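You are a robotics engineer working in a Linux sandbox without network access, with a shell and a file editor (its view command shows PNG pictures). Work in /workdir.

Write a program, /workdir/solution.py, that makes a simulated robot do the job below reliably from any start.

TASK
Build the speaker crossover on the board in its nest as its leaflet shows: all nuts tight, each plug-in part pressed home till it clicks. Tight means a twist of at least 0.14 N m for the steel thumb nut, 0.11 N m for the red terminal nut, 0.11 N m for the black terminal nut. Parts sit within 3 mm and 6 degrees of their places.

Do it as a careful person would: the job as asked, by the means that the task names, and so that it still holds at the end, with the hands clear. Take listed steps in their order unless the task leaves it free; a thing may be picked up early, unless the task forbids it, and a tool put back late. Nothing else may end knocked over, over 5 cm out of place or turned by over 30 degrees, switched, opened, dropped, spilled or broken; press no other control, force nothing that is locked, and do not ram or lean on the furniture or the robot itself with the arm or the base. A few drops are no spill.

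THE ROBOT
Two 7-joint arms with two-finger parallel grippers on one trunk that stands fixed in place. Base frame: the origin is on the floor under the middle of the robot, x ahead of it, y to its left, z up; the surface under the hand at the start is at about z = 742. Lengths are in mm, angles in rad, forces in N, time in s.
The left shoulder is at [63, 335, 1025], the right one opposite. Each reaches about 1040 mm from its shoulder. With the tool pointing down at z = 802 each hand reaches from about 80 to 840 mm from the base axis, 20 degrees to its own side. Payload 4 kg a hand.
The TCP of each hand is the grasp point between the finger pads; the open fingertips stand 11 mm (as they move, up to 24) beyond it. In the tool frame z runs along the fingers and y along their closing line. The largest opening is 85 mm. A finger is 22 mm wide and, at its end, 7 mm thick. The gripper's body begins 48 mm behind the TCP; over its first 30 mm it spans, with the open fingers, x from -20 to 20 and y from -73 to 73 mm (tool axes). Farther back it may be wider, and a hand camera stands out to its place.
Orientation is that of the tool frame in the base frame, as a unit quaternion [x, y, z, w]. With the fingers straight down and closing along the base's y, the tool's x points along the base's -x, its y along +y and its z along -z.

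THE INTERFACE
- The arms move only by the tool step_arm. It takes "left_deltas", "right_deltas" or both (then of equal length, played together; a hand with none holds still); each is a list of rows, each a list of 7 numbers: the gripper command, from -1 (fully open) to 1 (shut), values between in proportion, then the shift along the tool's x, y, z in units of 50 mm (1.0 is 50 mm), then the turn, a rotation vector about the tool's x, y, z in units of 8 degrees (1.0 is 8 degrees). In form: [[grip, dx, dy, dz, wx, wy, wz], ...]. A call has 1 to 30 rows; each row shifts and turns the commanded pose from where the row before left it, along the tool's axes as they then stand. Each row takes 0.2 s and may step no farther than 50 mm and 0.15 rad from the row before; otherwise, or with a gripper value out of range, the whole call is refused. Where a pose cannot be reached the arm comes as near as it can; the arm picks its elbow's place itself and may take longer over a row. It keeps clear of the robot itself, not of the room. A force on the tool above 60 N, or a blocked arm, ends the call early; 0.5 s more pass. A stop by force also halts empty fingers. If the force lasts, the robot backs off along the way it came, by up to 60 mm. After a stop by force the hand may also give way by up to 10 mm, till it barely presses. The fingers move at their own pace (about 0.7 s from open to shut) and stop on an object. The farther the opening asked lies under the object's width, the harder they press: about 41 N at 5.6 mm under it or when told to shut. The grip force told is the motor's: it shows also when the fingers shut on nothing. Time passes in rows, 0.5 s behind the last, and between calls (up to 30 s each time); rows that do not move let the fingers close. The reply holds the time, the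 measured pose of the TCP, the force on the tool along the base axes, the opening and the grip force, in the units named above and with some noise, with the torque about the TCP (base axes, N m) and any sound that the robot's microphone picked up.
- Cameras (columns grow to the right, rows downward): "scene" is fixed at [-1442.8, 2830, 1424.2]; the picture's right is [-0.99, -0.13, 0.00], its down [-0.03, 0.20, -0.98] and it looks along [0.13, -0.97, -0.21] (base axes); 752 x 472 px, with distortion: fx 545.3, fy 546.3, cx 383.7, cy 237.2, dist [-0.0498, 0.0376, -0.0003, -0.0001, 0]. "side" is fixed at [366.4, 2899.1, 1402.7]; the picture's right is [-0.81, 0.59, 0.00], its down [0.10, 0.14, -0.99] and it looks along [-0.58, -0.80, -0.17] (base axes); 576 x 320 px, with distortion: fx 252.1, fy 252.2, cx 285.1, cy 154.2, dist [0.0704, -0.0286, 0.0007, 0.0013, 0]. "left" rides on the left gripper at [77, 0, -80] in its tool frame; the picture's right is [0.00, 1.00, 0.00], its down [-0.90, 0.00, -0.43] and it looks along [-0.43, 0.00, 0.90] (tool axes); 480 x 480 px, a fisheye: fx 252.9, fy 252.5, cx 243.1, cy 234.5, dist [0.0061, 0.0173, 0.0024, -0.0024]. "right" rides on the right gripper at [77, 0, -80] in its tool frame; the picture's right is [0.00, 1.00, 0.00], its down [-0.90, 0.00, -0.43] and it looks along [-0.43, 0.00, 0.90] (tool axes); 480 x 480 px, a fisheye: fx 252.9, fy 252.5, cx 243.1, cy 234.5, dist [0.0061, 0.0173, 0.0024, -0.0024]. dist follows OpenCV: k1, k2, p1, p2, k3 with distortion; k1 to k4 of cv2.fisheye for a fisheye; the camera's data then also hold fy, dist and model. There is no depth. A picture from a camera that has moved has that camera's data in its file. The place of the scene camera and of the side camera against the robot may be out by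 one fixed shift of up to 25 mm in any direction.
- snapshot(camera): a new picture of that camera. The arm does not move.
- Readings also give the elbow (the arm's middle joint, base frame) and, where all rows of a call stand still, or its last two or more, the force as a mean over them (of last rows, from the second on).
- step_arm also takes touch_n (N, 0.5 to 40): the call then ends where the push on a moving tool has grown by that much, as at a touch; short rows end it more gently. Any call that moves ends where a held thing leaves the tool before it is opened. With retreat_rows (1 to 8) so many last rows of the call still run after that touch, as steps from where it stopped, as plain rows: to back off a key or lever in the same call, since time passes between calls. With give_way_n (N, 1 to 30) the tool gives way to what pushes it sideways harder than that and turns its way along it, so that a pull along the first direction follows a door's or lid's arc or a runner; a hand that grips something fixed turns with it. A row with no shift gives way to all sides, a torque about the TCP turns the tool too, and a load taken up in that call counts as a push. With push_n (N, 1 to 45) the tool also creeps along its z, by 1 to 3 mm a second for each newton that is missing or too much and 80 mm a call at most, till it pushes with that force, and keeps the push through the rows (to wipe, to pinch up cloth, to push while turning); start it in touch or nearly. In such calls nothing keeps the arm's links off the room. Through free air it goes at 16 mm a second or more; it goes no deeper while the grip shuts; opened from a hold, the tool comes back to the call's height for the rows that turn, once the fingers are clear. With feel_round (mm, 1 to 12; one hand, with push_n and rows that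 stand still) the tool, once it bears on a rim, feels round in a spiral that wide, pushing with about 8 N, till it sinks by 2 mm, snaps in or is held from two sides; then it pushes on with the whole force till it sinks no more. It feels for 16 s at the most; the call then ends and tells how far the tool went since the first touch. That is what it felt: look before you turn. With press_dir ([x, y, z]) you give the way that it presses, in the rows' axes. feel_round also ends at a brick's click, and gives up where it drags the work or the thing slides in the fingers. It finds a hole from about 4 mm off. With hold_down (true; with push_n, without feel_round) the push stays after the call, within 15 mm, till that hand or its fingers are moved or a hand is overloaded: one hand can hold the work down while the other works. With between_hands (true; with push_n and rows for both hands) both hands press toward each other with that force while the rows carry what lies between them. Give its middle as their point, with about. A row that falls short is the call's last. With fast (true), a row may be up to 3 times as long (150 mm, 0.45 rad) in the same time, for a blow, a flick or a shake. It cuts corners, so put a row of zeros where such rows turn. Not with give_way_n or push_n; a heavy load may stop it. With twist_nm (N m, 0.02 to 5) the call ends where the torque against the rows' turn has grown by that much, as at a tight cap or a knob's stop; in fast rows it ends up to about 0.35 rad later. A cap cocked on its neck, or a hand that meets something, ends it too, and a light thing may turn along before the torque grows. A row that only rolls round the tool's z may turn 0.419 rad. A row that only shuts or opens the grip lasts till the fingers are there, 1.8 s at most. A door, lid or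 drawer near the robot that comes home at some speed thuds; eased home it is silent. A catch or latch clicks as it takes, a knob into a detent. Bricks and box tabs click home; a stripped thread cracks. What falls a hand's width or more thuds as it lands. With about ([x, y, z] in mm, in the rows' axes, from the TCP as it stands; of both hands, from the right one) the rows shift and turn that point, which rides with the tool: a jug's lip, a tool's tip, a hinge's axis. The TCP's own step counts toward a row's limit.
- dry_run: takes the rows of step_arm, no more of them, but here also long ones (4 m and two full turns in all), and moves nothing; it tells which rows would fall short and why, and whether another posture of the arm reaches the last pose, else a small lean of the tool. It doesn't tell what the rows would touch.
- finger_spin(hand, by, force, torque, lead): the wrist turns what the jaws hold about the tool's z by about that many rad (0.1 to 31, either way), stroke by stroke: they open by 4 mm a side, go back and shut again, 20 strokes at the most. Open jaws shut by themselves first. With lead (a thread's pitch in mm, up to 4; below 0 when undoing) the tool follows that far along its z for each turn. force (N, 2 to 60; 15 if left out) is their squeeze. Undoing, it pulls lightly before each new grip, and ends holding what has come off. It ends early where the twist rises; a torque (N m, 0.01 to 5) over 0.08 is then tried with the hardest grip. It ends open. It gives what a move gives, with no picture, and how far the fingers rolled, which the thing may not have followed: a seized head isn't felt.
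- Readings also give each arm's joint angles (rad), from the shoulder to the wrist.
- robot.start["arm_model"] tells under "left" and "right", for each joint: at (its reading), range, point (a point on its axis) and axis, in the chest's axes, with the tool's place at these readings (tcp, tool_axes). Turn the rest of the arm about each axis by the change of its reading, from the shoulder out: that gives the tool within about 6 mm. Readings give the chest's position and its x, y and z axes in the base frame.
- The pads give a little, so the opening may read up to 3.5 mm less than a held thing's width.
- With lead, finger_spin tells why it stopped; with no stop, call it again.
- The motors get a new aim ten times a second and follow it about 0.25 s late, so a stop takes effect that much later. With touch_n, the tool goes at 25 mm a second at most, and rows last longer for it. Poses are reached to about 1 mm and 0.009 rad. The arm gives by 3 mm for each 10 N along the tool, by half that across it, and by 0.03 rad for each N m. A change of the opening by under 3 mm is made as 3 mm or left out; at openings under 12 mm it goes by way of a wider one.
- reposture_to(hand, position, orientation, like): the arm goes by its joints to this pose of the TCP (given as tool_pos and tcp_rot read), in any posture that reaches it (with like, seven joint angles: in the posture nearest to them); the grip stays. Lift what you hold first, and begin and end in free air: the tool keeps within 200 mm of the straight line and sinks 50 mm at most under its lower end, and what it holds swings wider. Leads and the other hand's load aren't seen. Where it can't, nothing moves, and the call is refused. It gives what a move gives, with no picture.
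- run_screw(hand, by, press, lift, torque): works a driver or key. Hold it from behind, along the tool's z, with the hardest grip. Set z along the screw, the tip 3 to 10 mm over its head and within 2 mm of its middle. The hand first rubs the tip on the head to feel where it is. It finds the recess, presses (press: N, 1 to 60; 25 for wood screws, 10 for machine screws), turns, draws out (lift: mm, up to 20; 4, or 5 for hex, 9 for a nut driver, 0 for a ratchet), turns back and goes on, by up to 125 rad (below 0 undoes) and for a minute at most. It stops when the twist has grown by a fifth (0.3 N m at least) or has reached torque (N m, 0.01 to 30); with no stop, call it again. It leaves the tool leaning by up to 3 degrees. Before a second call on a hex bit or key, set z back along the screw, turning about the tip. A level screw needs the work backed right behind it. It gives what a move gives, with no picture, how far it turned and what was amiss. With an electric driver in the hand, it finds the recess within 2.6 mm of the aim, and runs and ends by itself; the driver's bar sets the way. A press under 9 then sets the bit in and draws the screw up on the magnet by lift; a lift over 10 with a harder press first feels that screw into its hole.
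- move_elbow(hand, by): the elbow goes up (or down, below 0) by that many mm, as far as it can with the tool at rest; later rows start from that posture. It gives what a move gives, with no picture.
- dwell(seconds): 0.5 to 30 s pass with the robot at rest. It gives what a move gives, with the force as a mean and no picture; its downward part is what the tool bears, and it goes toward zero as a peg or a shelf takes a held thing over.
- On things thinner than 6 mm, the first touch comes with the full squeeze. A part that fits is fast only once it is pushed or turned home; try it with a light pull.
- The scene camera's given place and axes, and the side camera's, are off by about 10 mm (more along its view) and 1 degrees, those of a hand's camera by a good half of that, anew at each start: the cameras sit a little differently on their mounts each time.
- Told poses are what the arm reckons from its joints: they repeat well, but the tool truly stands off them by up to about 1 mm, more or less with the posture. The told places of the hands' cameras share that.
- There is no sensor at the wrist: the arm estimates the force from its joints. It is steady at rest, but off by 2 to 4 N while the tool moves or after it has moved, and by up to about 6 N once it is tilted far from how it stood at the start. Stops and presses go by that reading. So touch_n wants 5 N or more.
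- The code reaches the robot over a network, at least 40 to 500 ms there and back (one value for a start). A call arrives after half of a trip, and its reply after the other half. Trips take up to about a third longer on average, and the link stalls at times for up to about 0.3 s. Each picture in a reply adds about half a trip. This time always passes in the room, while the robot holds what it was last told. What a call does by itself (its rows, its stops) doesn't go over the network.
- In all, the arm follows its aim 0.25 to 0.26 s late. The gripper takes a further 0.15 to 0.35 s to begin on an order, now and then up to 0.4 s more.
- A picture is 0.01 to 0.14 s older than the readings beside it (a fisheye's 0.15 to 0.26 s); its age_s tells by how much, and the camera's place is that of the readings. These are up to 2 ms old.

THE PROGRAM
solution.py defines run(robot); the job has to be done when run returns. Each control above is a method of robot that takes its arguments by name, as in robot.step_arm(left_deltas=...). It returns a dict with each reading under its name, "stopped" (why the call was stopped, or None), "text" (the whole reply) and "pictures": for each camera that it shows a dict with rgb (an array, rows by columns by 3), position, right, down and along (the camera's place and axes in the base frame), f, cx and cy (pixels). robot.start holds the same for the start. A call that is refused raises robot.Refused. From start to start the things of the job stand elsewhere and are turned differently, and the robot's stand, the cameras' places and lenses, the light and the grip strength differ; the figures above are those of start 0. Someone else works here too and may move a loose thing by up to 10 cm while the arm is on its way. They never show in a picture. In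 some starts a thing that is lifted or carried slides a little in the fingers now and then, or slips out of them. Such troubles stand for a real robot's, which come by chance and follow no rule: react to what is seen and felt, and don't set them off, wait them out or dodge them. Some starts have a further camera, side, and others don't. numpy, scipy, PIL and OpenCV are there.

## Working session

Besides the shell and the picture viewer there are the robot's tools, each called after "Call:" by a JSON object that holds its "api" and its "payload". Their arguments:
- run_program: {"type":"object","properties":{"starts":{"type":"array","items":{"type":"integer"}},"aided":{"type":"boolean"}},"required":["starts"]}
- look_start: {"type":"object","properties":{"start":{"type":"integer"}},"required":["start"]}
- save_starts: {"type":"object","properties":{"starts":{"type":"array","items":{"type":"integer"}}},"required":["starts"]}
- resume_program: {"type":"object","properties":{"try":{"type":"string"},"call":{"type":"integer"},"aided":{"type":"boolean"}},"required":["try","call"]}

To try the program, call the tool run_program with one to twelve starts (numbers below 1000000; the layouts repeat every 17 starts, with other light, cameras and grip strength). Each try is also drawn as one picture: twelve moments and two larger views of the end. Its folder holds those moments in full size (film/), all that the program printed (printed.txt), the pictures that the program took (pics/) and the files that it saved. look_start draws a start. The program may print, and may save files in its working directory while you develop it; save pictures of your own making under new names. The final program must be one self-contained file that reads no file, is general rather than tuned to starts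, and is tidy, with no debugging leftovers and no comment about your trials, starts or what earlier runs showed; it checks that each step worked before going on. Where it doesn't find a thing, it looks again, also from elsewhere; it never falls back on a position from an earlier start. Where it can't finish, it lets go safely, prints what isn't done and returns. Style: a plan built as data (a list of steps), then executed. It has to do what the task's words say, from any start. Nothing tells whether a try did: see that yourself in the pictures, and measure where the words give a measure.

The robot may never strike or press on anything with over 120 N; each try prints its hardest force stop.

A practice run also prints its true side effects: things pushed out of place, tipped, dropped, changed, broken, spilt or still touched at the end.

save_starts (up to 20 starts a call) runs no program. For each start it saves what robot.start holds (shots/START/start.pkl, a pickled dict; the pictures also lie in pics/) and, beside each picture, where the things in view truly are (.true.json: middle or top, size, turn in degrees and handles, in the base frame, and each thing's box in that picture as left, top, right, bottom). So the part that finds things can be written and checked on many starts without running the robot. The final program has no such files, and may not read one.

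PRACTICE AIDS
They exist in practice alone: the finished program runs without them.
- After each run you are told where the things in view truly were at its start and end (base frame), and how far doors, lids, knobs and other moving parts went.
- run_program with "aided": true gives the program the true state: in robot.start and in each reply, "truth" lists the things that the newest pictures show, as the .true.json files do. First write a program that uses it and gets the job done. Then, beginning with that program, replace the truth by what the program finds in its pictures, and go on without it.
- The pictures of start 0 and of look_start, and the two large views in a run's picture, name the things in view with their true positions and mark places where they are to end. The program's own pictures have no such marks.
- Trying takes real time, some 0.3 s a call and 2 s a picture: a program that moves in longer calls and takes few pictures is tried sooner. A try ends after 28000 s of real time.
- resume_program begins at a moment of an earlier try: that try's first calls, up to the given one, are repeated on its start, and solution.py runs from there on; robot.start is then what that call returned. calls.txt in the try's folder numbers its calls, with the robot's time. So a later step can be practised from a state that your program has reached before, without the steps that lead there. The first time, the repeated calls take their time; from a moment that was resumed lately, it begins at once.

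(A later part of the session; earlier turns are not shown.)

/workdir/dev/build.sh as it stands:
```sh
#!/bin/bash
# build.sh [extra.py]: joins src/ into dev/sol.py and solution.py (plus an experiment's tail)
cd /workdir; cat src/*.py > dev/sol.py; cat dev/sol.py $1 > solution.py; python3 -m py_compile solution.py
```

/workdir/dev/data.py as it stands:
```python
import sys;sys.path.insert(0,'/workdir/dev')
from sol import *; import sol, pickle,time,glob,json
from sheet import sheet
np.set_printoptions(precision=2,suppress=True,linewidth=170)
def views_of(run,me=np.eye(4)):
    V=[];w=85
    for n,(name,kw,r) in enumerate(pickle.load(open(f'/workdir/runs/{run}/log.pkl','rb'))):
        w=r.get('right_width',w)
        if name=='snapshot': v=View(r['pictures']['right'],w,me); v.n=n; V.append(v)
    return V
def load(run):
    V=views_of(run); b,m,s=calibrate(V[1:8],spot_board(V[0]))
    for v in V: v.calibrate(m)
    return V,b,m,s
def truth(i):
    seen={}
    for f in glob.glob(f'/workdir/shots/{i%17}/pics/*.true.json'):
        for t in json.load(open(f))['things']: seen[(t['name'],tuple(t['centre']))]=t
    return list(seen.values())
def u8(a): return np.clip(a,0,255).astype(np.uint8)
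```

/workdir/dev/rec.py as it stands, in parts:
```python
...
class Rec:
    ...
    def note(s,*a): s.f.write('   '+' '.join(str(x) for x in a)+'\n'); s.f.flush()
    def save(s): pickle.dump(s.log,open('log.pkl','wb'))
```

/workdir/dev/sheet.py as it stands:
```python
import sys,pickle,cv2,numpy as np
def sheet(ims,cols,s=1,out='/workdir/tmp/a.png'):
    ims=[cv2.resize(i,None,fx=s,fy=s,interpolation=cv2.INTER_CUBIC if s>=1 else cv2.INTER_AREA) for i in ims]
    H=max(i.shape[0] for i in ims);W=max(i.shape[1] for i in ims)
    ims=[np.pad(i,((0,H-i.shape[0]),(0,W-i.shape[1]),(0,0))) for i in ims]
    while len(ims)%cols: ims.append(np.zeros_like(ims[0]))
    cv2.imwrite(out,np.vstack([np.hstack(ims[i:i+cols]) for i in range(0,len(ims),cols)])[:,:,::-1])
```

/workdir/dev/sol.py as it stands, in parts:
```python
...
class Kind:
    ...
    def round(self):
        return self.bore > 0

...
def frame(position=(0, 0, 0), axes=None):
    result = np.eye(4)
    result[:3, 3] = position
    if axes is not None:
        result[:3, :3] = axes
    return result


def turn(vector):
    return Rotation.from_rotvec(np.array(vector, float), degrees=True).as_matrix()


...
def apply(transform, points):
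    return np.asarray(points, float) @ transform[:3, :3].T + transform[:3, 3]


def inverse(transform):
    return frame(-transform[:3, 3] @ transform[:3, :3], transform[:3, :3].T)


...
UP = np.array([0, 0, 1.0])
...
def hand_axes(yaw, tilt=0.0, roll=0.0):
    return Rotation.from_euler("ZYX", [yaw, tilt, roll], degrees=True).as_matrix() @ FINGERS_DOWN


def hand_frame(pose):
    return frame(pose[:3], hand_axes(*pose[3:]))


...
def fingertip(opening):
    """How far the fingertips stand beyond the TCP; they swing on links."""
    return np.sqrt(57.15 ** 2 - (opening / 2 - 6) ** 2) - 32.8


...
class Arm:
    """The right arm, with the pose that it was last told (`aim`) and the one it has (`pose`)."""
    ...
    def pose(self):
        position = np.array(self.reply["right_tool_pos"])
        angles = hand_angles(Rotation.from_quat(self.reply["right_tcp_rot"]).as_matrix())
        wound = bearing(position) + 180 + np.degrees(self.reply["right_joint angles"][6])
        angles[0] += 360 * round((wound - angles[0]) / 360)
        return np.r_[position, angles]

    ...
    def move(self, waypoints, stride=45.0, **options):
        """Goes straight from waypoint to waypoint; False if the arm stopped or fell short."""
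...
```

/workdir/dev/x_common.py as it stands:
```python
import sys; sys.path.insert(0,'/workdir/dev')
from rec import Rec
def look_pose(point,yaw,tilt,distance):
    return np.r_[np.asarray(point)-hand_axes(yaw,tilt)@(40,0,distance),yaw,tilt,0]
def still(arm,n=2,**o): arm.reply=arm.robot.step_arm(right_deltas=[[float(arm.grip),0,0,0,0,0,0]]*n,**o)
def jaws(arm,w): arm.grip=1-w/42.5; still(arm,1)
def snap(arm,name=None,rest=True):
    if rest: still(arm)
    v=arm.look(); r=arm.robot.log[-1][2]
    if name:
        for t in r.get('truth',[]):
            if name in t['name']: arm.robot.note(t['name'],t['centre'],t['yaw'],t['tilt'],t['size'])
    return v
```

View /workdir/tmp/a.png

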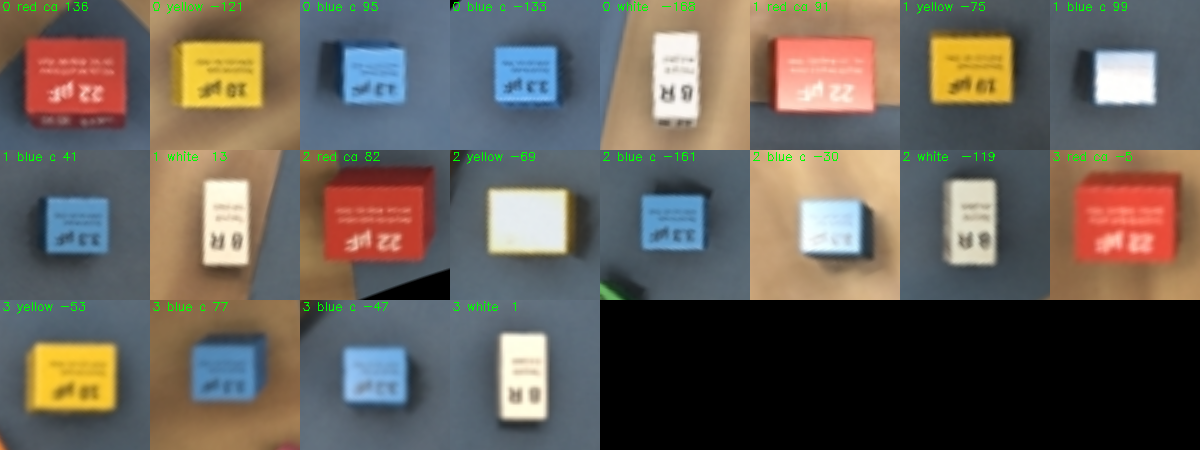

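```bash
cd /workdir; cat dev/x_common.py > dev/x_mech3.py; cat >> dev/x_mech3.py <<'EOF'
import os
def run(robot):
    k=int(os.getcwd().split('start')[-1])//17
    robot=Rec(robot); arm=Arm(robot); note=robot.note
    board=frame((570,-435,760))
    def up(z=890): arm.move([[*arm.aim[:2],z,*arm.aim[3:]]],stride=20)
    def fetch(p,w,h,name,depth):
        arm.move([[p[0],p[1],890,180,0,0]]); jaws(arm,min(85,w+16))
        z=p[2]+h/2-depth+fingertip(w)
        arm.move([[p[0],p[1],z+10,180,0,0]]); arm.move([[p[0],p[1],z,180,0,0]],stride=5)
        jaws(arm,0); up(); return h-depth+fingertip(w)
    def put(xy,below,tip,seat,name,yaw=180):
        P=apply(board,(*xy,tip)); zt=P[2]+below
        arm.move([[P[0],P[1],890,yaw,0,0],[P[0],P[1],zt+3,yaw,0,0]],stride=20)
        arm.move([[P[0],P[1],760+seat+below-4,yaw,0,0]],stride=1.5,touch_n=6); note('touch at bottom height',arm.pose[2]-below-760)
    def roll(deg,**o):
        n=int(np.ceil(abs(deg)/o.pop('rate',23.9)))
        arm.reply=robot.step_arm(right_deltas=[[float(arm.grip),0,0,0,0,0,deg/n/8]]*n,**o); arm.aim[3]-=deg
        note('tq',arm.reply['right_ft_torque'],round(arm.pose[3],1))
        if arm.reply['stopped']: arm.aim=arm.pose
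    def strokes(w,n):
        for i in range(n):
            jaws(arm,w-2); roll(270,twist_nm=0.15); s=arm.reply['stopped']; jaws(arm,w+8)
            if s: return
            arm.move([arm.aim-(0,0,0.75,0,0,0)]); roll(-270)
    def spin(by,tq):
        arm.reply=robot.finger_spin(hand='right',by=by,force=20,torque=tq,lead=1.0); arm.aim=arm.pose; arm.grip=1-arm.opening/42.5
        note(np.round(arm.pose,1),arm.reply['right_ft_torque'])
    def plug(p,size,yaw,name,xy,off,opt='A',mode='rows'):
        L,T,H=size; uh=yaw-90; u=np.array([np.cos(np.radians(uh)),np.sin(np.radians(uh)),0])
        a=35 if opt=='A' else 55; s,c=np.sin(np.radians(a)),np.cos(np.radians(a))
        ch=max(11*s+2.5,T/2); cu=max(11*c+2.5,H/2-2)
        part=frame(p,turn((0,0,yaw))@turn((90,0,0)))
        psi,t=((uh+180)%360,-a) if opt=='A' else (uh%360,a)
        if psi>330: psi-=360
        ax=hand_axes(psi,t); tip=np.array(p)+u*(cu-H/2)+UP*(ch-T/2); tcp=tip-ax[:,2]*fingertip(L)
        G=np.r_[tcp,psi,t,0]; back=np.r_[ax[:,2],0,0,0]
        arm.move([[*tcp[:2],930,psi,0,0]]); jaws(arm,L+14)
        arm.move([G-back*25+(0,0,60,0,0,0),G-back*25]); snap(arm,name); arm.move([G],stride=5); jaws(arm,0); snap(arm,name)
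        held=inverse(hand_frame(arm.pose))@part; up(860)
        S=np.array([520,-640,742+H/2]); psi2,t2=(180,90-a) if opt=='A' else (0,a-90)
        ax2=hand_axes(psi2,t2); tcp2=S-ax2@held[:3,3]; G2=np.r_[tcp2,psi2,t2,0]; back=np.r_[ax2[:,2],0,0,0]
        arm.move([[*tcp2[:2],860,psi2,0,0],[*tcp2[:2],860,psi2,t2,0],G2+(0,0,10,0,0,0)],stride=25); snap(arm,name)
        arm.move([G2+(0,0,0.5,0,0,0)],stride=2,touch_n=6); snap(arm,name); jaws(arm,L+14)
        arm.move([G2-back*35],stride=10); snap(arm,name); up(850)
        z=742+8+fingertip(T)
        arm.move([[*S[:2],850,90,0,0]]); jaws(arm,T+14); arm.move([[*S[:2],z+H,90,0,0]]); snap(arm,name); arm.move([[*S[:2],z,90,0,0]],stride=5)
        jaws(arm,0); snap(arm,name); below=arm.pose[2]-742; up(850)
        P=apply(board,(*xy,0))+(off[0],off[1],below); y=90+off[2]
        arm.move([[*P[:2],850,y,0,0],[*P[:2],P[2]+9,y,0,0]],stride=20); snap(arm,name)
        arm.move([[*P[:2],P[2]-5,y,0,0]],stride=1,touch_n=6); note('touch at',arm.pose[2]-P[2]); snap(arm,name)
        if mode=='rows':
            arm.move([[*P[:2],P[2]-16,y,0,0]],stride=0.7,touch_n=38); note('pressed',arm.pose[2]-P[2]); still(arm)
        elif mode=='feel':
            still(arm,5,push_n=40,feel_round=4); note('pressed',arm.pose[2]-P[2])
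        else:
            for f in (10,20,30,45): still(arm,6,push_n=f); note('pressed',f,arm.pose[2]-P[2])
        note(arm.reply['text'].split('chest axes')[-1]); arm.aim=arm.pose; snap(arm,name); jaws(arm,T+8); note('free',arm.pose[2]-P[2]); up(P[2]+40); snap(arm,name)
        jaws(arm,0); zt=760+H+fingertip(0)
        arm.move([[*P[:2],zt+3,y,0,0]]); arm.move([[*P[:2],zt-8,y,0,0]],stride=1,touch_n=6); note('top touch',arm.pose[2]-zt)
        for f in (20,45): still(arm,8,push_n=f); note('top pressed',f,arm.pose[2]-zt)
        arm.aim=arm.pose; up(850); snap(arm,name)
    try:
        p=np.array(robot.start['left_tool_pos']); d=(np.array([350,300,1100])-p)*[-1,1,-1]/10/50
        robot.step_arm(left_deltas=[[-1,*map(float,d),0,0,0]]*10)
        blue=((641,-690,749),(25,14,22),-133,'blue',(-16,-34))
        if k in (1,12):
            b=fetch((438,-474,749),20,18,'black',9); put((-64,72),b,22,12,'black',300); strokes(20,7); snap(arm,'black'); spin(9,0.2)
            if k==1:
                for tq in (0.3,0.4,0.55,0.7,0.9): spin(1,tq); snap(arm,'black')
            else:
                up(); b=fetch((405,-826,749),20,18,'red t',8); put((-64,108),b,22,12,'red t',180)
                for i in range(3): spin(25,0.2); snap(arm,'terminal',False)
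        if k==2:
            b=fetch((718,-324,751),34,18,'small',12); put((46,-80),b,38,0,'small'); jaws(arm,46); up()
            b=fetch((589,-258,746),27,8,'disc',6); put((46,-80),b,38,18,'disc'); jaws(arm,40); up()
            b=fetch((644,-211,749),22,14,'thumb',9); put((46,-80),b,38,26,'thumb',300); strokes(22,9); snap(arm,'thumb')
            arm.move([[*arm.aim[:3],300,0,0]])
            for tq in (0.2,0.3,0.4,0.55,0.7,0.9): jaws(arm,0); roll(40,rate=2,twist_nm=tq); jaws(arm,30); snap(arm,'thumb')
        if k==3: plug(*blue,(0,0,0))
        if k==4: plug(*blue,(0,0,0),mode='push')
        if k==5: plug(*blue,(1.5,0,0),mode='push')
        if k==6: plug(*blue,(0,1.5,0),mode='push')
        if k==7: plug(*blue,(2.5,2.5,0),mode='feel')
        if k==8: plug(*blue,(0,0,6),mode='push')
        if k==9: plug((425,-293,746),(18,12,34),-168,'resis',(-64,2),(0,0,0),mode='push')
        if k==10: plug((492,-769,753),(40,22,30),136,'red cap',(-16,92),(0,0,0),mode='push')
        if k==11: plug((370,-763,749),(32,18,26),-121,'yellow',(-16,28),(0,0,0),opt='B',mode='push')
    finally: robot.save()
EOF
dev/build.sh dev/x_mech3.py
```

```text
(no output)
```

Call:
{"api": "run_program", "payload": {"starts": [17,34,51,68,85,102,119,136,153,170,187,204], "aided": true}}

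```text
start 17: the program ran to its end; ended at 120 s after 30 calls; force stops 0; side effects: none; picture: runs/009_start17/film.png
truly, at the start (base frame, mm): large copper coil middle [528.0, -178.0, 755.0], turned -149.0 degrees; white clamp disc middle [746.0, -265.0, 746.0], turned 53.0 degrees; medium copper coil middle [373.0, -458.0, 751.0], turned -56.0 degrees; white clamp disc middle [589.0, -258.0, 746.0], turned -65.0 degrees; small copper coil middle [718.0, -324.0, 751.0], turned -131.0 degrees; white clamp disc middle [648.0, -134.0, 746.0], turned 146.0 degrees; red terminal nut middle [405.0, -826.0, 749.0], turned -164.0 degrees; black terminal nut middle [438.0, -474.0, 749.0], turned 111.0 degrees; steel thumb nut middle [707.0, -484.0, 749.0], turned -105.0 degrees; steel thumb nut middle [338.0, -203.0, 747.0], turned 85.0 degrees; steel thumb nut middle [644.0, -211.0, 749.0], turned -107.0 degrees; red capacitor middle [492.0, -769.0, 753.0], turned 136.0 degrees; yellow capacitor middle [370.0, -763.0, 749.0], turned -121.0 degrees; blue capacitor middle [713.0, -568.0, 749.0], turned 95.0 degrees; blue capacitor middle [641.0, -690.0, 749.0], turned -133.0 degrees; white resistor middle [425.0, -293.0, 746.0], turned -168.0 degrees
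truly, at the end (base frame, mm): large copper coil middle [528.0, -178.0, 755.0], turned -149.0 degrees; white clamp disc middle [746.0, -265.0, 746.0], turned 53.0 degrees; medium copper coil middle [373.0, -458.0, 751.0], turned -56.0 degrees; white clamp disc middle [589.0, -258.0, 746.0], turned -65.0 degrees; small copper coil middle [718.0, -324.0, 751.0], turned -131.0 degrees; white clamp disc middle [648.0, -134.0, 746.0], turned 146.0 degrees; red terminal nut middle [405.0, -826.0, 749.0], turned -164.0 degrees; black terminal nut middle [506.0, -362.0, 785.0], turned 93.0 degrees; steel thumb nut middle [707.0, -484.0, 749.0], turned -105.0 degrees; steel thumb nut middle [338.0, -203.0, 747.0], turned 85.0 degrees; steel thumb nut middle [644.0, -211.0, 749.0], turned -107.0 degrees; red capacitor middle [492.0, -769.0, 753.0], turned 136.0 degrees; yellow capacitor middle [370.0, -763.0, 749.0], turned -121.0 degrees; blue capacitor middle [713.0, -568.0, 749.0], turned 95.0 degrees; blue capacitor middle [641.0, -690.0, 749.0], turned -133.0 degrees; white resistor middle [425.0, -293.0, 746.0], turned -168.0 degrees

start 34: the program ran to its end; ended at 134 s after 65 calls; force stops 0; side effects: none; picture: runs/009_start34/film.png
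truly, at the start (base frame, mm): large copper coil middle [528.0, -178.0, 755.0], turned -149.0 degrees; white clamp disc middle [746.0, -265.0, 746.0], turned 53.0 degrees; medium copper coil middle [373.0, -458.0, 751.0], turned -56.0 degrees; white clamp disc middle [589.0, -258.0, 746.0], turned -65.0 degrees; small copper coil middle [718.0, -324.0, 751.0], turned -131.0 degrees; white clamp disc middle [648.0, -134.0, 746.0], turned 146.0 degrees; red terminal nut middle [405.0, -826.0, 749.0], turned -164.0 degrees; black terminal nut middle [438.0, -474.0, 749.0], turned 111.0 degrees; steel thumb nut middle [707.0, -484.0, 749.0], turned -105.0 degrees; steel thumb nut middle [338.0, -203.0, 747.0], turned 85.0 degrees; steel thumb nut middle [644.0, -211.0, 749.0], turned -107.0 degrees; red capacitor middle [492.0, -769.0, 753.0], turned 136.0 degrees; yellow capacitor middle [370.0, -763.0, 749.0], turned -121.0 degrees; blue capacitor middle [713.0, -568.0, 749.0], turned 95.0 degrees; blue capacitor middle [641.0, -690.0, 749.0], turned -133.0 degrees; white resistor middle [425.0, -293.0, 746.0], turned -168.0 degrees
truly, at the end (base frame, mm): large copper coil middle [528.0, -178.0, 755.0], turned -149.0 degrees; white clamp disc middle [746.0, -265.0, 746.0], turned 53.0 degrees; medium copper coil middle [373.0, -458.0, 751.0], turned -56.0 degrees; white clamp disc middle [615.0, -516.0, 782.0], turned -66.0 degrees; small copper coil middle [615.0, -516.0, 769.0], turned -131.0 degrees; white clamp disc middle [648.0, -134.0, 746.0], turned 146.0 degrees; red terminal nut middle [405.0, -826.0, 749.0], turned -164.0 degrees; black terminal nut middle [438.0, -474.0, 749.0], turned 111.0 degrees; steel thumb nut middle [707.0, -484.0, 749.0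], turned -105.0 degrees; steel thumb nut middle [338.0, -203.0, 747.0], turned 85.0 degrees; steel thumb nut middle [615.0, -515.0, 798.0], turned 75.0 degrees; red capacitor middle [492.0, -769.0, 753.0], turned 136.0 degrees; yellow capacitor middle [370.0, -763.0, 749.0], turned -121.0 degrees; blue capacitor middle [713.0, -568.0, 749.0], turned 95.0 degrees; blue capacitor middle [641.0, -690.0, 749.0], turned -133.0 degrees; white resistor middle [425.0, -293.0, 746.0], turned -168.0 degrees

start 51: the program ran to its end; ended at 85 s after 55 calls; force stops 0; side effects: none; picture: runs/009_start51/film.png
truly, at the start (base frame, mm): large copper coil middle [528.0, -178.0, 755.0], turned -149.0 degrees; medium copper coil middle [373.0, -458.0, 751.0], turned -56.0 degrees; white clamp disc middle [589.0, -258.0, 746.0], turned -65.0 degrees; small copper coil middle [718.0, -324.0, 751.0], turned -131.0 degrees; white clamp disc middle [648.0, -134.0, 746.0], turned 146.0 degrees; red terminal nut middle [405.0, -826.0, 749.0], turned -164.0 degrees; black terminal nut middle [438.0, -474.0, 749.0], turned 111.0 degrees; steel thumb nut middle [707.0, -484.0, 749.0], turned -105.0 degrees; steel thumb nut middle [338.0, -203.0, 747.0], turned 85.0 degrees; steel thumb nut middle [644.0, -211.0, 749.0], turned -107.0 degrees; red capacitor middle [492.0, -769.0, 753.0], turned 136.0 degrees; yellow capacitor middle [370.0, -763.0, 749.0], turned -121.0 degrees; blue capacitor middle [713.0, -568.0, 749.0], turned 95.0 degrees; blue capacitor middle [641.0, -690.0, 749.0], turned -133.0 degrees; white resistor middle [425.0, -293.0, 746.0], turned -168.0 degrees; white resistor middle [565.0, -726.0, 748.0], turned -144.0 degrees
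truly, at the end (base frame, mm): large copper coil middle [528.0, -178.0, 755.0], turned -149.0 degrees; white clamp disc middle [746.0, -265.0, 746.0], turned 53.0 degrees; medium copper coil middle [373.0, -458.0, 751.0], turned -56.0 degrees; white clamp disc middle [589.0, -258.0, 746.0], turned -65.0 degrees; small copper coil middle [718.0, -324.0, 751.0], turned -131.0 degrees; white clamp disc middle [648.0, -134.0, 746.0], turned 146.0 degrees; red terminal nut middle [405.0, -826.0, 749.0], turned -164.0 degrees; black terminal nut middle [438.0, -474.0, 749.0], turned 111.0 degrees; steel thumb nut middle [707.0, -484.0, 749.0], turned -105.0 degrees; steel thumb nut middle [338.0, -203.0, 747.0], turned 85.0 degrees; steel thumb nut middle [644.0, -211.0, 749.0], turned -107.0 degrees; red capacitor middle [492.0, -769.0, 753.0], turned 136.0 degrees; yellow capacitor middle [370.0, -763.0, 749.0], turned -121.0 degrees; blue capacitor middle [713.0, -568.0, 749.0], turned 95.0 degrees; blue capacitor middle [437.0, -616.0, 751.0], turned 56.0 degrees; white resistor middle [425.0, -293.0, 746.0], turned -168.0 degrees

start 68: the program ran to its end; ended at 96 s after 57 calls; force stops 0; side effects: none; picture: runs/009_start68/film.png
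truly, at the start (base frame, mm): large copper coil middle [528.0, -178.0, 755.0], turned -149.0 degrees; white clamp disc middle [746.0, -264.0, 746.0], turned 53.0 degrees; medium copper coil middle [373.0, -458.0, 751.0], turned -56.0 degrees; white clamp disc middle [589.0, -258.0, 746.0], turned -65.0 degrees; small copper coil middle [718.0, -324.0, 751.0], turned -131.0 degrees; white clamp disc middle [648.0, -133.0, 746.0], turned 146.0 degrees; red terminal nut middle [405.0, -826.0, 749.0], turned -164.0 degrees; black terminal nut middle [439.0, -474.0, 749.0], turned 111.0 degrees; steel thumb nut middle [707.0, -483.0, 749.0], turned -105.0 degrees; steel thumb nut middle [338.0, -203.0, 747.0], turned 85.0 degrees; steel thumb nut middle [644.0, -211.0, 749.0], turned -107.0 degrees; red capacitor middle [492.0, -768.0, 753.0], turned 136.0 degrees; yellow capacitor middle [371.0, -763.0, 749.0], turned -121.0 degrees; blue capacitor middle [713.0, -568.0, 749.0], turned 95.0 degrees; blue capacitor middle [641.0, -690.0, 749.0], turned -133.0 degrees; white resistor middle [425.0, -293.0, 746.0], turned -168.0 degrees
truly, at the end (base frame, mm): large copper coil middle [528.0, -178.0, 755.0], turned -149.0 degrees; white clamp disc middle [746.0, -264.0, 746.0], turned 53.0 degrees; medium copper coil middle [373.0, -458.0, 751.0], turned -56.0 degrees; white clamp disc middle [589.0, -258.0, 746.0], turned -65.0 degrees; small copper coil middle [718.0, -324.0, 751.0], turned -131.0 degrees; white clamp disc middle [648.0, -133.0, 746.0], turned 146.0 degrees; red terminal nut middle [405.0, -826.0, 749.0], turned -164.0 degrees; black terminal nut middle [439.0, -474.0, 749.0], turned 111.0 degrees; steel thumb nut middle [707.0, -483.0, 749.0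], turned -105.0 degrees; steel thumb nut middle [338.0, -203.0, 747.0], turned 85.0 degrees; steel thumb nut middle [644.0, -211.0, 749.0], turned -107.0 degrees; red capacitor middle [492.0, -768.0, 753.0], turned 136.0 degrees; yellow capacitor middle [371.0, -763.0, 749.0], turned -121.0 degrees; blue capacitor middle [713.0, -568.0, 749.0], turned 95.0 degrees; blue capacitor middle [421.0, -666.0, 751.0], turned -104.0 degrees; white resistor middle [425.0, -293.0, 746.0], turned -168.0 degrees

start 85: the program ran to its end; ended at 85 s after 57 calls; force stops 0; side effects: none; picture: runs/009_start85/film.png
truly, at the start (base frame, mm): large copper coil middle [528.0, -178.0, 755.0], turned -149.0 degrees; white clamp disc middle [746.0, -265.0, 746.0], turned 53.0 degrees; medium copper coil middle [373.0, -458.0, 751.0], turned -56.0 degrees; white clamp disc middle [589.0, -258.0, 746.0], turned -65.0 degrees; white clamp disc middle [648.0, -134.0, 746.0], turned 146.0 degrees; red terminal nut middle [405.0, -826.0, 749.0], turned -164.0 degrees; black terminal nut middle [438.0, -474.0, 749.0], turned 111.0 degrees; steel thumb nut middle [707.0, -484.0, 749.0], turned -105.0 degrees; steel thumb nut middle [338.0, -203.0, 747.0], turned 85.0 degrees; steel thumb nut middle [644.0, -211.0, 749.0], turned -107.0 degrees; red capacitor middle [492.0, -769.0, 753.0], turned 136.0 degrees; yellow capacitor middle [370.0, -763.0, 749.0], turned -121.0 degrees; blue capacitor middle [713.0, -568.0, 749.0], turned 95.0 degrees; blue capacitor middle [641.0, -690.0, 749.0], turned -133.0 degrees; white resistor middle [425.0, -293.0, 746.0], turned -168.0 degrees; white resistor middle [565.0, -726.0, 748.0], turned -144.0 degrees
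truly, at the end (base frame, mm): large copper coil middle [528.0, -178.0, 755.0], turned -149.0 degrees; white clamp disc middle [746.0, -265.0, 746.0], turned 53.0 degrees; medium copper coil middle [373.0, -458.0, 751.0], turned -56.0 degrees; small copper coil middle [718.0, -324.0, 751.0], turned -131.0 degrees; white clamp disc middle [648.0, -134.0, 746.0], turned 146.0 degrees; black terminal nut middle [438.0, -474.0, 749.0], turned 111.0 degrees; steel thumb nut middle [707.0, -484.0, 749.0], turned -105.0 degrees; steel thumb nut middle [338.0, -203.0, 747.0], turned 85.0 degrees; steel thumb nut middle [644.0, -211.0, 749.0], turned -107.0 degrees; red capacitor middle [492.0, -769.0, 753.0], turned 136.0 degrees; yellow capacitor middle [370.0, -763.0, 749.0], turned -121.0 degrees; blue capacitor middle [713.0, -568.0, 749.0], turned 95.0 degrees; blue capacitor middle [408.0, -639.0, 751.0], turned 64.0 degrees; white resistor middle [425.0, -293.0, 746.0], turned -168.0 degrees; white resistor middle [565.0, -726.0, 748.0], turned -144.0 degrees; pink fuse middle [691.0, -856.0, 745.0], turned -20.0 degrees

start 102: the program ran to its end; ended at 98 s after 57 calls; force stops 0; side effects: none; picture: runs/009_start102/film.png
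truly, at the start (base frame, mm): large copper coil middle [528.0, -178.0, 755.0], turned -149.0 degrees; white clamp disc middle [746.0, -264.0, 746.0], turned 53.0 degrees; medium copper coil middle [373.0, -458.0, 751.0], turned -56.0 degrees; white clamp disc middle [589.0, -258.0, 746.0], turned -65.0 degrees; small copper coil middle [718.0, -324.0, 751.0], turned -131.0 degrees; white clamp disc middle [648.0, -133.0, 746.0], turned 146.0 degrees; red terminal nut middle [405.0, -826.0, 749.0], turned -164.0 degrees; black terminal nut middle [439.0, -474.0, 749.0], turned 111.0 degrees; steel thumb nut middle [707.0, -483.0, 749.0], turned -105.0 degrees; steel thumb nut middle [338.0, -203.0, 747.0], turned 85.0 degrees; steel thumb nut middle [644.0, -211.0, 749.0], turned -107.0 degrees; red capacitor middle [492.0, -768.0, 753.0], turned 136.0 degrees; yellow capacitor middle [371.0, -763.0, 749.0], turned -121.0 degrees; blue capacitor middle [713.0, -568.0, 749.0], turned 95.0 degrees; blue capacitor middle [641.0, -690.0, 749.0], turned -133.0 degrees; white resistor middle [425.0, -293.0, 746.0], turned -168.0 degrees
truly, at the end (base frame, mm): large copper coil middle [528.0, -178.0, 755.0], turned -149.0 degrees; white clamp disc middle [746.0, -264.0, 746.0], turned 53.0 degrees; medium copper coil middle [373.0, -458.0, 751.0], turned -56.0 degrees; white clamp disc middle [589.0, -258.0, 746.0], turned -65.0 degrees; small copper coil middle [718.0, -324.0, 751.0], turned -131.0 degrees; white clamp disc middle [648.0, -133.0, 746.0], turned 146.0 degrees; red terminal nut middle [405.0, -826.0, 749.0], turned -164.0 degrees; black terminal nut middle [439.0, -474.0, 749.0], turned 111.0 degrees; steel thumb nut middle [707.0, -483.0, 749.0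], turned -105.0 degrees; steel thumb nut middle [338.0, -203.0, 747.0], turned 85.0 degrees; steel thumb nut middle [644.0, -211.0, 749.0], turned -107.0 degrees; blue capacitor middle [713.0, -568.0, 749.0], turned 95.0 degrees; blue capacitor middle [507.0, -716.0, 754.0], turned -154.0 degrees; white resistor middle [425.0, -293.0, 746.0], turned -168.0 degrees; white resistor middle [566.0, -726.0, 748.0], turned -144.0 degrees; pink fuse middle [692.0, -856.0, 745.0], turned -20.0 degrees

start 119: the program ran to its end; ended at 97 s after 54 calls; force stops 0; side effects: none; picture: runs/009_start119/film.png
truly, at the start (base frame, mm): large copper coil middle [528.0, -178.0, 755.0], turned -149.0 degrees; white clamp disc middle [746.0, -265.0, 746.0], turned 53.0 degrees; medium copper coil middle [373.0, -458.0, 751.0], turned -56.0 degrees; white clamp disc middle [589.0, -258.0, 746.0], turned -65.0 degrees; small copper coil middle [718.0, -324.0, 751.0], turned -131.0 degrees; white clamp disc middle [648.0, -134.0, 746.0], turned 146.0 degrees; red terminal nut middle [405.0, -826.0, 749.0], turned -164.0 degrees; black terminal nut middle [438.0, -474.0, 749.0], turned 111.0 degrees; steel thumb nut middle [707.0, -484.0, 749.0], turned -105.0 degrees; steel thumb nut middle [338.0, -203.0, 747.0], turned 85.0 degrees; steel thumb nut middle [644.0, -211.0, 749.0], turned -107.0 degrees; red capacitor middle [492.0, -769.0, 753.0], turned 136.0 degrees; yellow capacitor middle [370.0, -763.0, 749.0], turned -121.0 degrees; blue capacitor middle [713.0, -568.0, 749.0], turned 95.0 degrees; blue capacitor middle [641.0, -690.0, 749.0], turned -133.0 degrees; white resistor middle [425.0, -293.0, 746.0], turned -168.0 degrees
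truly, at the end (base frame, mm): large copper coil middle [528.0, -178.0, 755.0], turned -149.0 degrees; white clamp disc middle [746.0, -265.0, 746.0], turned 53.0 degrees; medium copper coil middle [373.0, -458.0, 751.0], turned -56.0 degrees; small copper coil middle [718.0, -324.0, 751.0], turned -131.0 degrees; white clamp disc middle [648.0, -134.0, 746.0], turned 146.0 degrees; red terminal nut middle [405.0, -826.0, 749.0], turned -164.0 degrees; black terminal nut middle [438.0, -474.0, 749.0], turned 111.0 degrees; steel thumb nut middle [707.0, -484.0, 749.0], turned -105.0 degrees; steel thumb nut middle [338.0, -203.0, 747.0], turned 85.0 degrees; steel thumb nut middle [644.0, -211.0, 749.0], turned -107.0 degrees; red capacitor middle [492.0, -769.0, 753.0], turned 136.0 degrees; yellow capacitor middle [370.0, -763.0, 749.0], turned -121.0 degrees; blue capacitor middle [713.0, -568.0, 749.0], turned 95.0 degrees; blue capacitor middle [400.0, -536.0, 752.0], turned -177.0 degrees; white resistor middle [425.0, -293.0, 746.0], turned -168.0 degrees; white resistor middle [565.0, -726.0, 748.0], turned -144.0 degrees

start 136: the program ran to its end; ended at 101 s after 57 calls; force stops 0; side effects: none; picture: runs/009_start136/film.png
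truly, at the start (base frame, mm): large copper coil middle [528.0, -178.0, 755.0], turned -149.0 degrees; white clamp disc middle [746.0, -265.0, 746.0], turned 53.0 degrees; medium copper coil middle [373.0, -458.0, 751.0], turned -56.0 degrees; white clamp disc middle [589.0, -258.0, 746.0], turned -65.0 degrees; small copper coil middle [718.0, -324.0, 751.0], turned -131.0 degrees; white clamp disc middle [648.0, -134.0, 746.0], turned 146.0 degrees; red terminal nut middle [405.0, -826.0, 749.0], turned -164.0 degrees; black terminal nut middle [438.0, -474.0, 749.0], turned 111.0 degrees; steel thumb nut middle [707.0, -484.0, 749.0], turned -105.0 degrees; steel thumb nut middle [338.0, -203.0, 747.0], turned 85.0 degrees; steel thumb nut middle [644.0, -211.0, 749.0], turned -107.0 degrees; red capacitor middle [492.0, -769.0, 753.0], turned 136.0 degrees; yellow capacitor middle [370.0, -763.0, 749.0], turned -121.0 degrees; blue capacitor middle [713.0, -568.0, 749.0], turned 95.0 degrees; blue capacitor middle [641.0, -690.0, 749.0], turned -133.0 degrees; white resistor middle [425.0, -293.0, 746.0], turned -168.0 degrees
truly, at the end (base frame, mm): large copper coil middle [528.0, -178.0, 755.0], turned -149.0 degrees; white clamp disc middle [746.0, -265.0, 746.0], turned 53.0 degrees; medium copper coil middle [373.0, -458.0, 751.0], turned -56.0 degrees; white clamp disc middle [589.0, -258.0, 746.0], turned -65.0 degrees; small copper coil middle [718.0, -324.0, 751.0], turned -131.0 degrees; white clamp disc middle [648.0, -134.0, 746.0], turned 146.0 degrees; red terminal nut middle [405.0, -826.0, 749.0], turned -164.0 degrees; black terminal nut middle [438.0, -474.0, 749.0], turned 111.0 degrees; steel thumb nut middle [707.0, -484.0, 749.0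], turned -105.0 degrees; steel thumb nut middle [338.0, -203.0, 747.0], turned 85.0 degrees; steel thumb nut middle [644.0, -211.0, 749.0], turned -107.0 degrees; red capacitor middle [493.0, -770.0, 753.0], turned 139.0 degrees; yellow capacitor middle [370.0, -763.0, 749.0], turned -121.0 degrees; blue capacitor middle [713.0, -568.0, 749.0], turned 95.0 degrees; blue capacitor middle [436.0, -761.0, 748.0], turned 153.0 degrees; white resistor middle [425.0, -293.0, 746.0], turned -168.0 degrees

start 153: the program ran to its end; ended at 86 s after 57 calls; force stops 0; side effects: none; picture: runs/009_start153/film.png
truly, at the start (base frame, mm): large copper coil middle [528.0, -178.0, 755.0], turned -149.0 degrees; white clamp disc middle [746.0, -265.0, 746.0], turned 53.0 degrees; medium copper coil middle [373.0, -458.0, 751.0], turned -56.0 degrees; white clamp disc middle [589.0, -258.0, 746.0], turned -65.0 degrees; small copper coil middle [718.0, -324.0, 751.0], turned -131.0 degrees; white clamp disc middle [648.0, -134.0, 746.0], turned 146.0 degrees; red terminal nut middle [405.0, -826.0, 749.0], turned -164.0 degrees; black terminal nut middle [438.0, -474.0, 749.0], turned 111.0 degrees; steel thumb nut middle [707.0, -484.0, 749.0], turned -105.0 degrees; steel thumb nut middle [338.0, -203.0, 747.0], turned 85.0 degrees; steel thumb nut middle [644.0, -211.0, 749.0], turned -107.0 degrees; red capacitor middle [492.0, -769.0, 753.0], turned 136.0 degrees; yellow capacitor middle [370.0, -763.0, 749.0], turned -121.0 degrees; blue capacitor middle [713.0, -568.0, 749.0], turned 95.0 degrees; blue capacitor middle [641.0, -690.0, 749.0], turned -133.0 degrees; white resistor middle [425.0, -293.0, 746.0], turned -168.0 degrees
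truly, at the end (base frame, mm): large copper coil middle [528.0, -178.0, 755.0], turned -149.0 degrees; white clamp disc middle [746.0, -265.0, 746.0], turned 53.0 degrees; medium copper coil middle [373.0, -458.0, 751.0], turned -56.0 degrees; white clamp disc middle [589.0, -258.0, 746.0], turned -65.0 degrees; small copper coil middle [718.0, -324.0, 751.0], turned -131.0 degrees; white clamp disc middle [648.0, -134.0, 746.0], turned 146.0 degrees; red terminal nut middle [405.0, -826.0, 749.0], turned -164.0 degrees; black terminal nut middle [438.0, -474.0, 749.0], turned 111.0 degrees; steel thumb nut middle [707.0, -484.0, 749.0], turned -105.0 degrees; steel thumb nut middle [338.0, -203.0, 747.0], turned 85.0 degrees; steel thumb nut middle [644.0, -211.0, 749.0], turned -107.0 degrees; red capacitor middle [492.0, -769.0, 753.0], turned 136.0 degrees; yellow capacitor middle [370.0, -763.0, 749.0], turned -121.0 degrees; blue capacitor middle [713.0, -568.0, 749.0], turned 95.0 degrees; blue capacitor middle [641.0, -690.0, 749.0], turned -133.0 degrees; white resistor middle [553.0, -667.0, 748.0], turned -71.0 degrees

start 170: the program ran to its end; ended at 89 s after 57 calls; force stops 0; side effects: none; picture: runs/009_start170/film.png
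truly, at the start (base frame, mm): large copper coil middle [528.0, -178.0, 755.0], turned -149.0 degrees; white clamp disc middle [746.0, -265.0, 746.0], turned 53.0 degrees; medium copper coil middle [373.0, -458.0, 751.0], turned -56.0 degrees; white clamp disc middle [589.0, -258.0, 746.0], turned -65.0 degrees; small copper coil middle [718.0, -324.0, 751.0], turned -131.0 degrees; white clamp disc middle [648.0, -134.0, 746.0], turned 146.0 degrees; red terminal nut middle [405.0, -826.0, 749.0], turned -164.0 degrees; black terminal nut middle [438.0, -474.0, 749.0], turned 111.0 degrees; steel thumb nut middle [707.0, -484.0, 749.0], turned -105.0 degrees; steel thumb nut middle [338.0, -203.0, 747.0], turned 85.0 degrees; steel thumb nut middle [644.0, -211.0, 749.0], turned -107.0 degrees; red capacitor middle [492.0, -769.0, 753.0], turned 136.0 degrees; yellow capacitor middle [370.0, -763.0, 749.0], turned -121.0 degrees; blue capacitor middle [713.0, -568.0, 749.0], turned 95.0 degrees; blue capacitor middle [641.0, -690.0, 749.0], turned -133.0 degrees; white resistor middle [425.0, -293.0, 746.0], turned -168.0 degrees
truly, at the end (base frame, mm): large copper coil middle [528.0, -178.0, 755.0], turned -149.0 degrees; white clamp disc middle [746.0, -265.0, 746.0], turned 53.0 degrees; medium copper coil middle [373.0, -458.0, 751.0], turned -56.0 degrees; white clamp disc middle [589.0, -258.0, 746.0], turned -65.0 degrees; small copper coil middle [718.0, -324.0, 751.0], turned -131.0 degrees; white clamp disc middle [648.0, -134.0, 746.0], turned 146.0 degrees; red terminal nut middle [405.0, -826.0, 749.0], turned -164.0 degrees; black terminal nut middle [438.0, -474.0, 749.0], turned 111.0 degrees; steel thumb nut middle [707.0, -484.0, 749.0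], turned -105.0 degrees; steel thumb nut middle [338.0, -203.0, 747.0], turned 85.0 degrees; steel thumb nut middle [644.0, -211.0, 749.0], turned -107.0 degrees; red capacitor middle [354.0, -644.0, 751.0], turned 61.0 degrees; yellow capacitor middle [370.0, -763.0, 749.0], turned -121.0 degrees; blue capacitor middle [713.0, -568.0, 749.0], turned 95.0 degrees; blue capacitor middle [641.0, -690.0, 749.0], turned -133.0 degrees; white resistor middle [425.0, -293.0, 746.0], turned -168.0 degrees

start 187: the program ran to its end; ended at 102 s after 57 calls; force stops 0; side effects: none; picture: runs/009_start187/film.png
truly, at the start (base frame, mm): large copper coil middle [528.0, -178.0, 755.0], turned -149.0 degrees; white clamp disc middle [746.0, -264.0, 746.0], turned 53.0 degrees; medium copper coil middle [373.0, -458.0, 751.0], turned -56.0 degrees; white clamp disc middle [589.0, -258.0, 746.0], turned -65.0 degrees; small copper coil middle [718.0, -324.0, 751.0], turned -131.0 degrees; white clamp disc middle [648.0, -133.0, 746.0], turned 146.0 degrees; red terminal nut middle [405.0, -826.0, 749.0], turned -164.0 degrees; black terminal nut middle [439.0, -474.0, 749.0], turned 111.0 degrees; steel thumb nut middle [707.0, -483.0, 749.0], turned -105.0 degrees; steel thumb nut middle [338.0, -203.0, 747.0], turned 85.0 degrees; steel thumb nut middle [644.0, -211.0, 749.0], turned -107.0 degrees; red capacitor middle [492.0, -768.0, 753.0], turned 136.0 degrees; yellow capacitor middle [371.0, -763.0, 749.0], turned -121.0 degrees; blue capacitor middle [713.0, -568.0, 749.0], turned 95.0 degrees; blue capacitor middle [641.0, -690.0, 749.0], turned -133.0 degrees; white resistor middle [425.0, -293.0, 746.0], turned -168.0 degrees
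truly, at the end (base frame, mm): large copper coil middle [528.0, -178.0, 755.0], turned -149.0 degrees; white clamp disc middle [746.0, -264.0, 746.0], turned 53.0 degrees; medium copper coil middle [373.0, -458.0, 751.0], turned -56.0 degrees; white clamp disc middle [589.0, -258.0, 746.0], turned -65.0 degrees; small copper coil middle [718.0, -324.0, 751.0], turned -131.0 degrees; white clamp disc middle [648.0, -133.0, 746.0], turned 146.0 degrees; red terminal nut middle [405.0, -826.0, 749.0], turned -164.0 degrees; black terminal nut middle [439.0, -474.0, 749.0], turned 111.0 degrees; steel thumb nut middle [707.0, -483.0, 749.0], turned -105.0 degrees; steel thumb nut middle [338.0, -203.0, 747.0], turned 85.0 degrees; steel thumb nut middle [644.0, -211.0, 749.0], turned -107.0 degrees; red capacitor middle [492.0, -768.0, 753.0], turned 136.0 degrees; yellow capacitor middle [371.0, -763.0, 749.0], turned -121.0 degrees; blue capacitor middle [713.0, -568.0, 749.0], turned 95.0 degrees; blue capacitor middle [641.0, -690.0, 749.0], turned -133.0 degrees; white resistor middle [425.0, -293.0, 746.0], turned -168.0 degrees

start 204: the program ran to its end; ended at 136 s after 40 calls; force stops 0; side effects: none; picture: runs/009_start204/film.png
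truly, at the start (base frame, mm): large copper coil middle [528.0, -178.0, 755.0], turned -149.0 degrees; white clamp disc middle [746.0, -265.0, 746.0], turned 53.0 degrees; medium copper coil middle [373.0, -458.0, 751.0], turned -56.0 degrees; white clamp disc middle [589.0, -258.0, 746.0], turned -65.0 degrees; small copper coil middle [718.0, -324.0, 751.0], turned -131.0 degrees; white clamp disc middle [648.0, -134.0, 746.0], turned 146.0 degrees; red terminal nut middle [405.0, -826.0, 749.0], turned -164.0 degrees; black terminal nut middle [438.0, -474.0, 749.0], turned 111.0 degrees; steel thumb nut middle [707.0, -484.0, 749.0], turned -105.0 degrees; steel thumb nut middle [338.0, -203.0, 747.0], turned 85.0 degrees; steel thumb nut middle [644.0, -211.0, 749.0], turned -107.0 degrees; red capacitor middle [492.0, -769.0, 753.0], turned 136.0 degrees; yellow capacitor middle [370.0, -763.0, 749.0], turned -121.0 degrees; blue capacitor middle [713.0, -568.0, 749.0], turned 95.0 degrees; blue capacitor middle [641.0, -690.0, 749.0], turned -133.0 degrees; white resistor middle [425.0, -293.0, 746.0], turned -168.0 degrees
truly, at the end (base frame, mm):
```

```bash
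cd /workdir; cut -c1-200 runs/009_start51/trace.txt | grep -v "^#.*'right_deltas': 2}" | grep -v 713.0 | head -60;  python3 -c "
import sys; sys.path.insert(0,'dev')
from data import *
V=views_of('009_start51')
sheet([u8(v.rgb) for v in V[0:8]],4,0.8)
"
```

```text
#1 t3.3 step_arm {'left_deltas': 10} too=[490.9, -541.4, 1001.5] con=[0.0, 0.4, 1.3] wid=85.1 gri=0.0  
#2 t9.9 step_arm {'right_deltas': 30} too=[588.3, -638.3, 950.0] con=[0.4, 1.5, 1.0] wid=85.1 gri=0.0  
#3 t13.1 step_arm {'right_deltas': 13} too=[629.9, -680.2, 928.3] con=[-0.1, 0.9, 0.9] wid=85.1 gri=0.0  
#4 t14.5 step_arm {'right_deltas': 1} too=[629.9, -680.3, 928.3] con=[-0.1, 1.1, 0.9] wid=39.1 gri=0.0  
#5 t16.9 step_arm {'right_deltas': 7} too=[619.8, -670.3, 789.5] con=[1.4, -0.1, 1.6] wid=39.1 gri=0.0  
#7 snapshot
   blue capacitor [641.0, -690.0, 749.0] -133.0 90 [25.0, 14.0, 22.0]
#8 t19.5 step_arm {'right_deltas': 5} too=[630.0, -681.1, 767.9] con=[-0.1, 0.8, 1.5] wid=39.1 gri=0.1  
#9 t20.7 step_arm {'right_deltas': 1} too=[630.3, -680.5, 768.9] con=[1.0, -0.4, 0.9] wid=24.7 gri=37.0  
#11 snapshot
   blue capacitor [641.0, -690.0, 749.0] -133.0 90 [25.0, 14.0, 22.0]
#12 t23.4 step_arm {'right_deltas': 5} too=[630.7, -680.6, 858.8] con=[0.9, 0.1, 0.3] wid=24.7 gri=37.3  
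#13 t30.9 step_arm {'right_deltas': 30} too=[507.3, -632.4, 855.9] con=[-0.5, -2.3, 0.1] wid=24.7 gri=36.8 stopped in row 30 (right hand): the arm was blocked (upper arm on something outside); the com
#15 snapshot
   blue capacitor [525.0, -632.0, 837.0] 90.0 10 [25.0, 14.0, 22.0]
#16 t35.4 step_arm {'right_deltas': 30, 'touch_n': 6} too=[520.3, -623.5, 849.0] con=[-1.0, -1.1, 1.4] wid=24.7 gri=36.8 stopped in row 8 (right hand): the arm was blocked (upper arm on something outs
#18 snapshot
   blue capacitor [538.0, -624.0, 831.0] 90.0 9 [25.0, 14.0, 22.0]
#19 t37.6 step_arm {'right_deltas': 1} too=[520.3, -623.4, 848.9] con=[-1.2, -0.5, 1.0] wid=38.8 gri=0.0  {'hardest press of base, trunk or arm so far': '83 N', 'stops so far': 2}
#20 t39.7 step_arm {'right_deltas': 9} too=[527.9, -614.3, 844.4] con=[-0.3, -0.9, 0.8] wid=38.8 gri=0.0 stopped in row 3 (right hand): the arm was blocked; the commanded pose is now the measured one 
#22 snapshot
   blue capacitor [437.0, -616.0, 751.0] 56.0 0 [25.0, 14.0, 22.0]
#23 t41.5 step_arm {'right_deltas': 1} too=[527.8, -613.9, 849.8] con=[1.3, -0.3, -1.5] wid=38.8 gri=0.1  {'hardest press of base, trunk or arm so far': '83 N', 'stops so far': 3}
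#24 t46.2 step_arm {'right_deltas': 19} too=[519.9, -639.3, 849.5] con=[1.8, 0.9, 2.2] wid=38.8 gri=0.1  {'hardest press of base, trunk or arm so far': '83 N', 'stops so far': 3}
#25 t47.3 step_arm {'right_deltas': 1} too=[519.6, -639.5, 849.6] con=[1.5, 1.4, 2.5] wid=27.7 gri=0.0  {'hardest press of base, trunk or arm so far': '83 N', 'stops so far': 3}
#28 snapshot
   blue capacitor [437.0, -616.0, 751.0] 56.0 0 [25.0, 14.0, 22.0]
#29 t50.9 step_arm {'right_deltas': 5} too=[519.8, -639.2, 773.6] con=[1.8, 0.3, 2.7] wid=27.7 gri=0.1  {'hardest press of base, trunk or arm so far': '83 N', 'stops so far': 3}
#30 t52.0 step_arm {'right_deltas': 1} too=[519.8, -639.1, 773.6] con=[1.9, 0.4, 2.9] wid=0.0 gri=30.0  {'hardest press of base, trunk or arm so far': '83 N', 'stops so far': 3}
#32 snapshot
   blue capacitor [437.0, -616.0, 751.0] 56.0 0 [25.0, 14.0, 22.0]
#33 t54.4 step_arm {'right_deltas': 4} too=[520.2, -639.3, 849.9] con=[1.2, 0.3, 0.7] wid=0.0 gri=30.3  {'hardest press of base, trunk or arm so far': '83 N', 'stops so far': 3}
#34 t57.5 step_arm {'right_deltas': 12} too=[553.8, -468.1, 799.9] con=[0.8, 1.4, 2.1] wid=0.0 gri=29.6  {'hardest press of base, trunk or arm so far': '83 N', 'stops so far': 3}
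#36 snapshot
   blue capacitor [437.0, -616.0, 751.0] 56.0 0 [25.0, 14.0, 22.0]
#37 t61.9 step_arm {'right_deltas': 14, 'touch_n': 6} too=[554.1, -468.7, 786.6] con=[2.2, 1.4, 2.3] wid=0.0 gri=29.5  {'hardest press of base, trunk or arm so far': '83 N', 'stops so far': 3}
   touch at -5.0
#39 snapshot
   blue capacitor [437.0, -616.0, 751.0] 56.0 0 [25.0, 14.0, 22.0]
#40 t66.8 step_arm {'right_deltas': 16, 'touch_n': 38} too=[554.5, -468.6, 783.7] con=[-2.4, 2.9, 17.8] wid=0.0 gri=26.3  {'hardest press of base, trunk or arm so far': '83 N', 'stops so far': 3}
   pressed -7.899999999999977
   : [[1.0, 0.0, 0.0004], [0.0, 1.0, -0.0003], [-0.0004, 0.0003, 1.0]]
hardest press of base, trunk or arm so far: 83 N
stops so far: 3
#43 snapshot
   blue capacitor [437.0, -616.0, 751.0] 56.0 0 [25.0, 14.0, 22.0]
#44 t70.8 step_arm {'right_deltas': 1} too=[554.4, -468.7, 783.1] con=[0.6, 1.4, 1.9] wid=20.1 gri=0.1  {'hardest press of base, trunk or arm so far': '83 N', 'stops so far': 3}
   free -8.5
#45 t72.5 step_arm {'right_deltas': 3} too=[554.4, -468.3, 823.4] con=[1.5, -0.3, 0.5] wid=22.4 gri=0.0  {'hardest press of base, trunk or arm so far': '83 N', 'stops so far': 3}
#47 snapshot
   blue capacitor [437.0, -616.0, 751.0] 56.0 0 [25.0, 14.0, 22.0]
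#48 t74.7 step_arm {'right_deltas': 1} too=[554.3, -468.4, 823.1] con=[1.5, -0.3, 0.7] wid=0.0 gri=25.8  {'hardest press of base, trunk or arm so far': '83 N', 'stops so far': 3}
#49 t75.4 step_arm {'right_deltas': 1} too=[553.4, -469.3, 808.7] con=[0.7, -0.5, 2.3] wid=0.0 gri=26.1  {'hardest press of base, trunk or arm so far': '83 N', 'stops so far': 3}
#50 t78.2 step_arm {'right_deltas': 11, 'touch_n': 6} too=[554.3, -468.9, 797.5] con=[1.5, 1.3, 2.6] wid=0.0 gri=26.3  {'hardest press of base, trunk or arm so far': '83 N', 'stops so far': 3}
   top touch -8.534166660557275
#51 t80.3 step_arm {'right_deltas': 8, 'push_n': 20} too=[554.2, -469.3, 783.8] con=[-3.7, 2.0, 20.4] wid=0.0 gri=26.8  {'hardest press of base, trunk or arm so far': '83 N', 'stops so far': 3}
   top pressed 20 -22.23416666055732
#52 t82.5 step_arm {'right_deltas': 8, 'push_n': 45} too=[554.1, -469.3, 783.8] con=[-11.0, 4.8, 44.7] wid=0.0 gri=26.9  {'hardest press of base, trunk or arm so far': '83 N', 'stops so far': 3}
   top pressed 45 -22.23416666055732
#53 t83.8 step_arm {'right_deltas': 4} too=[554.4, -469.3, 827.6] con=[0.9, 0.8, -0.4] wid=0.0 gri=26.2  {'hardest press of base, trunk or arm so far': '83 N', 'stops so far': 3}
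```

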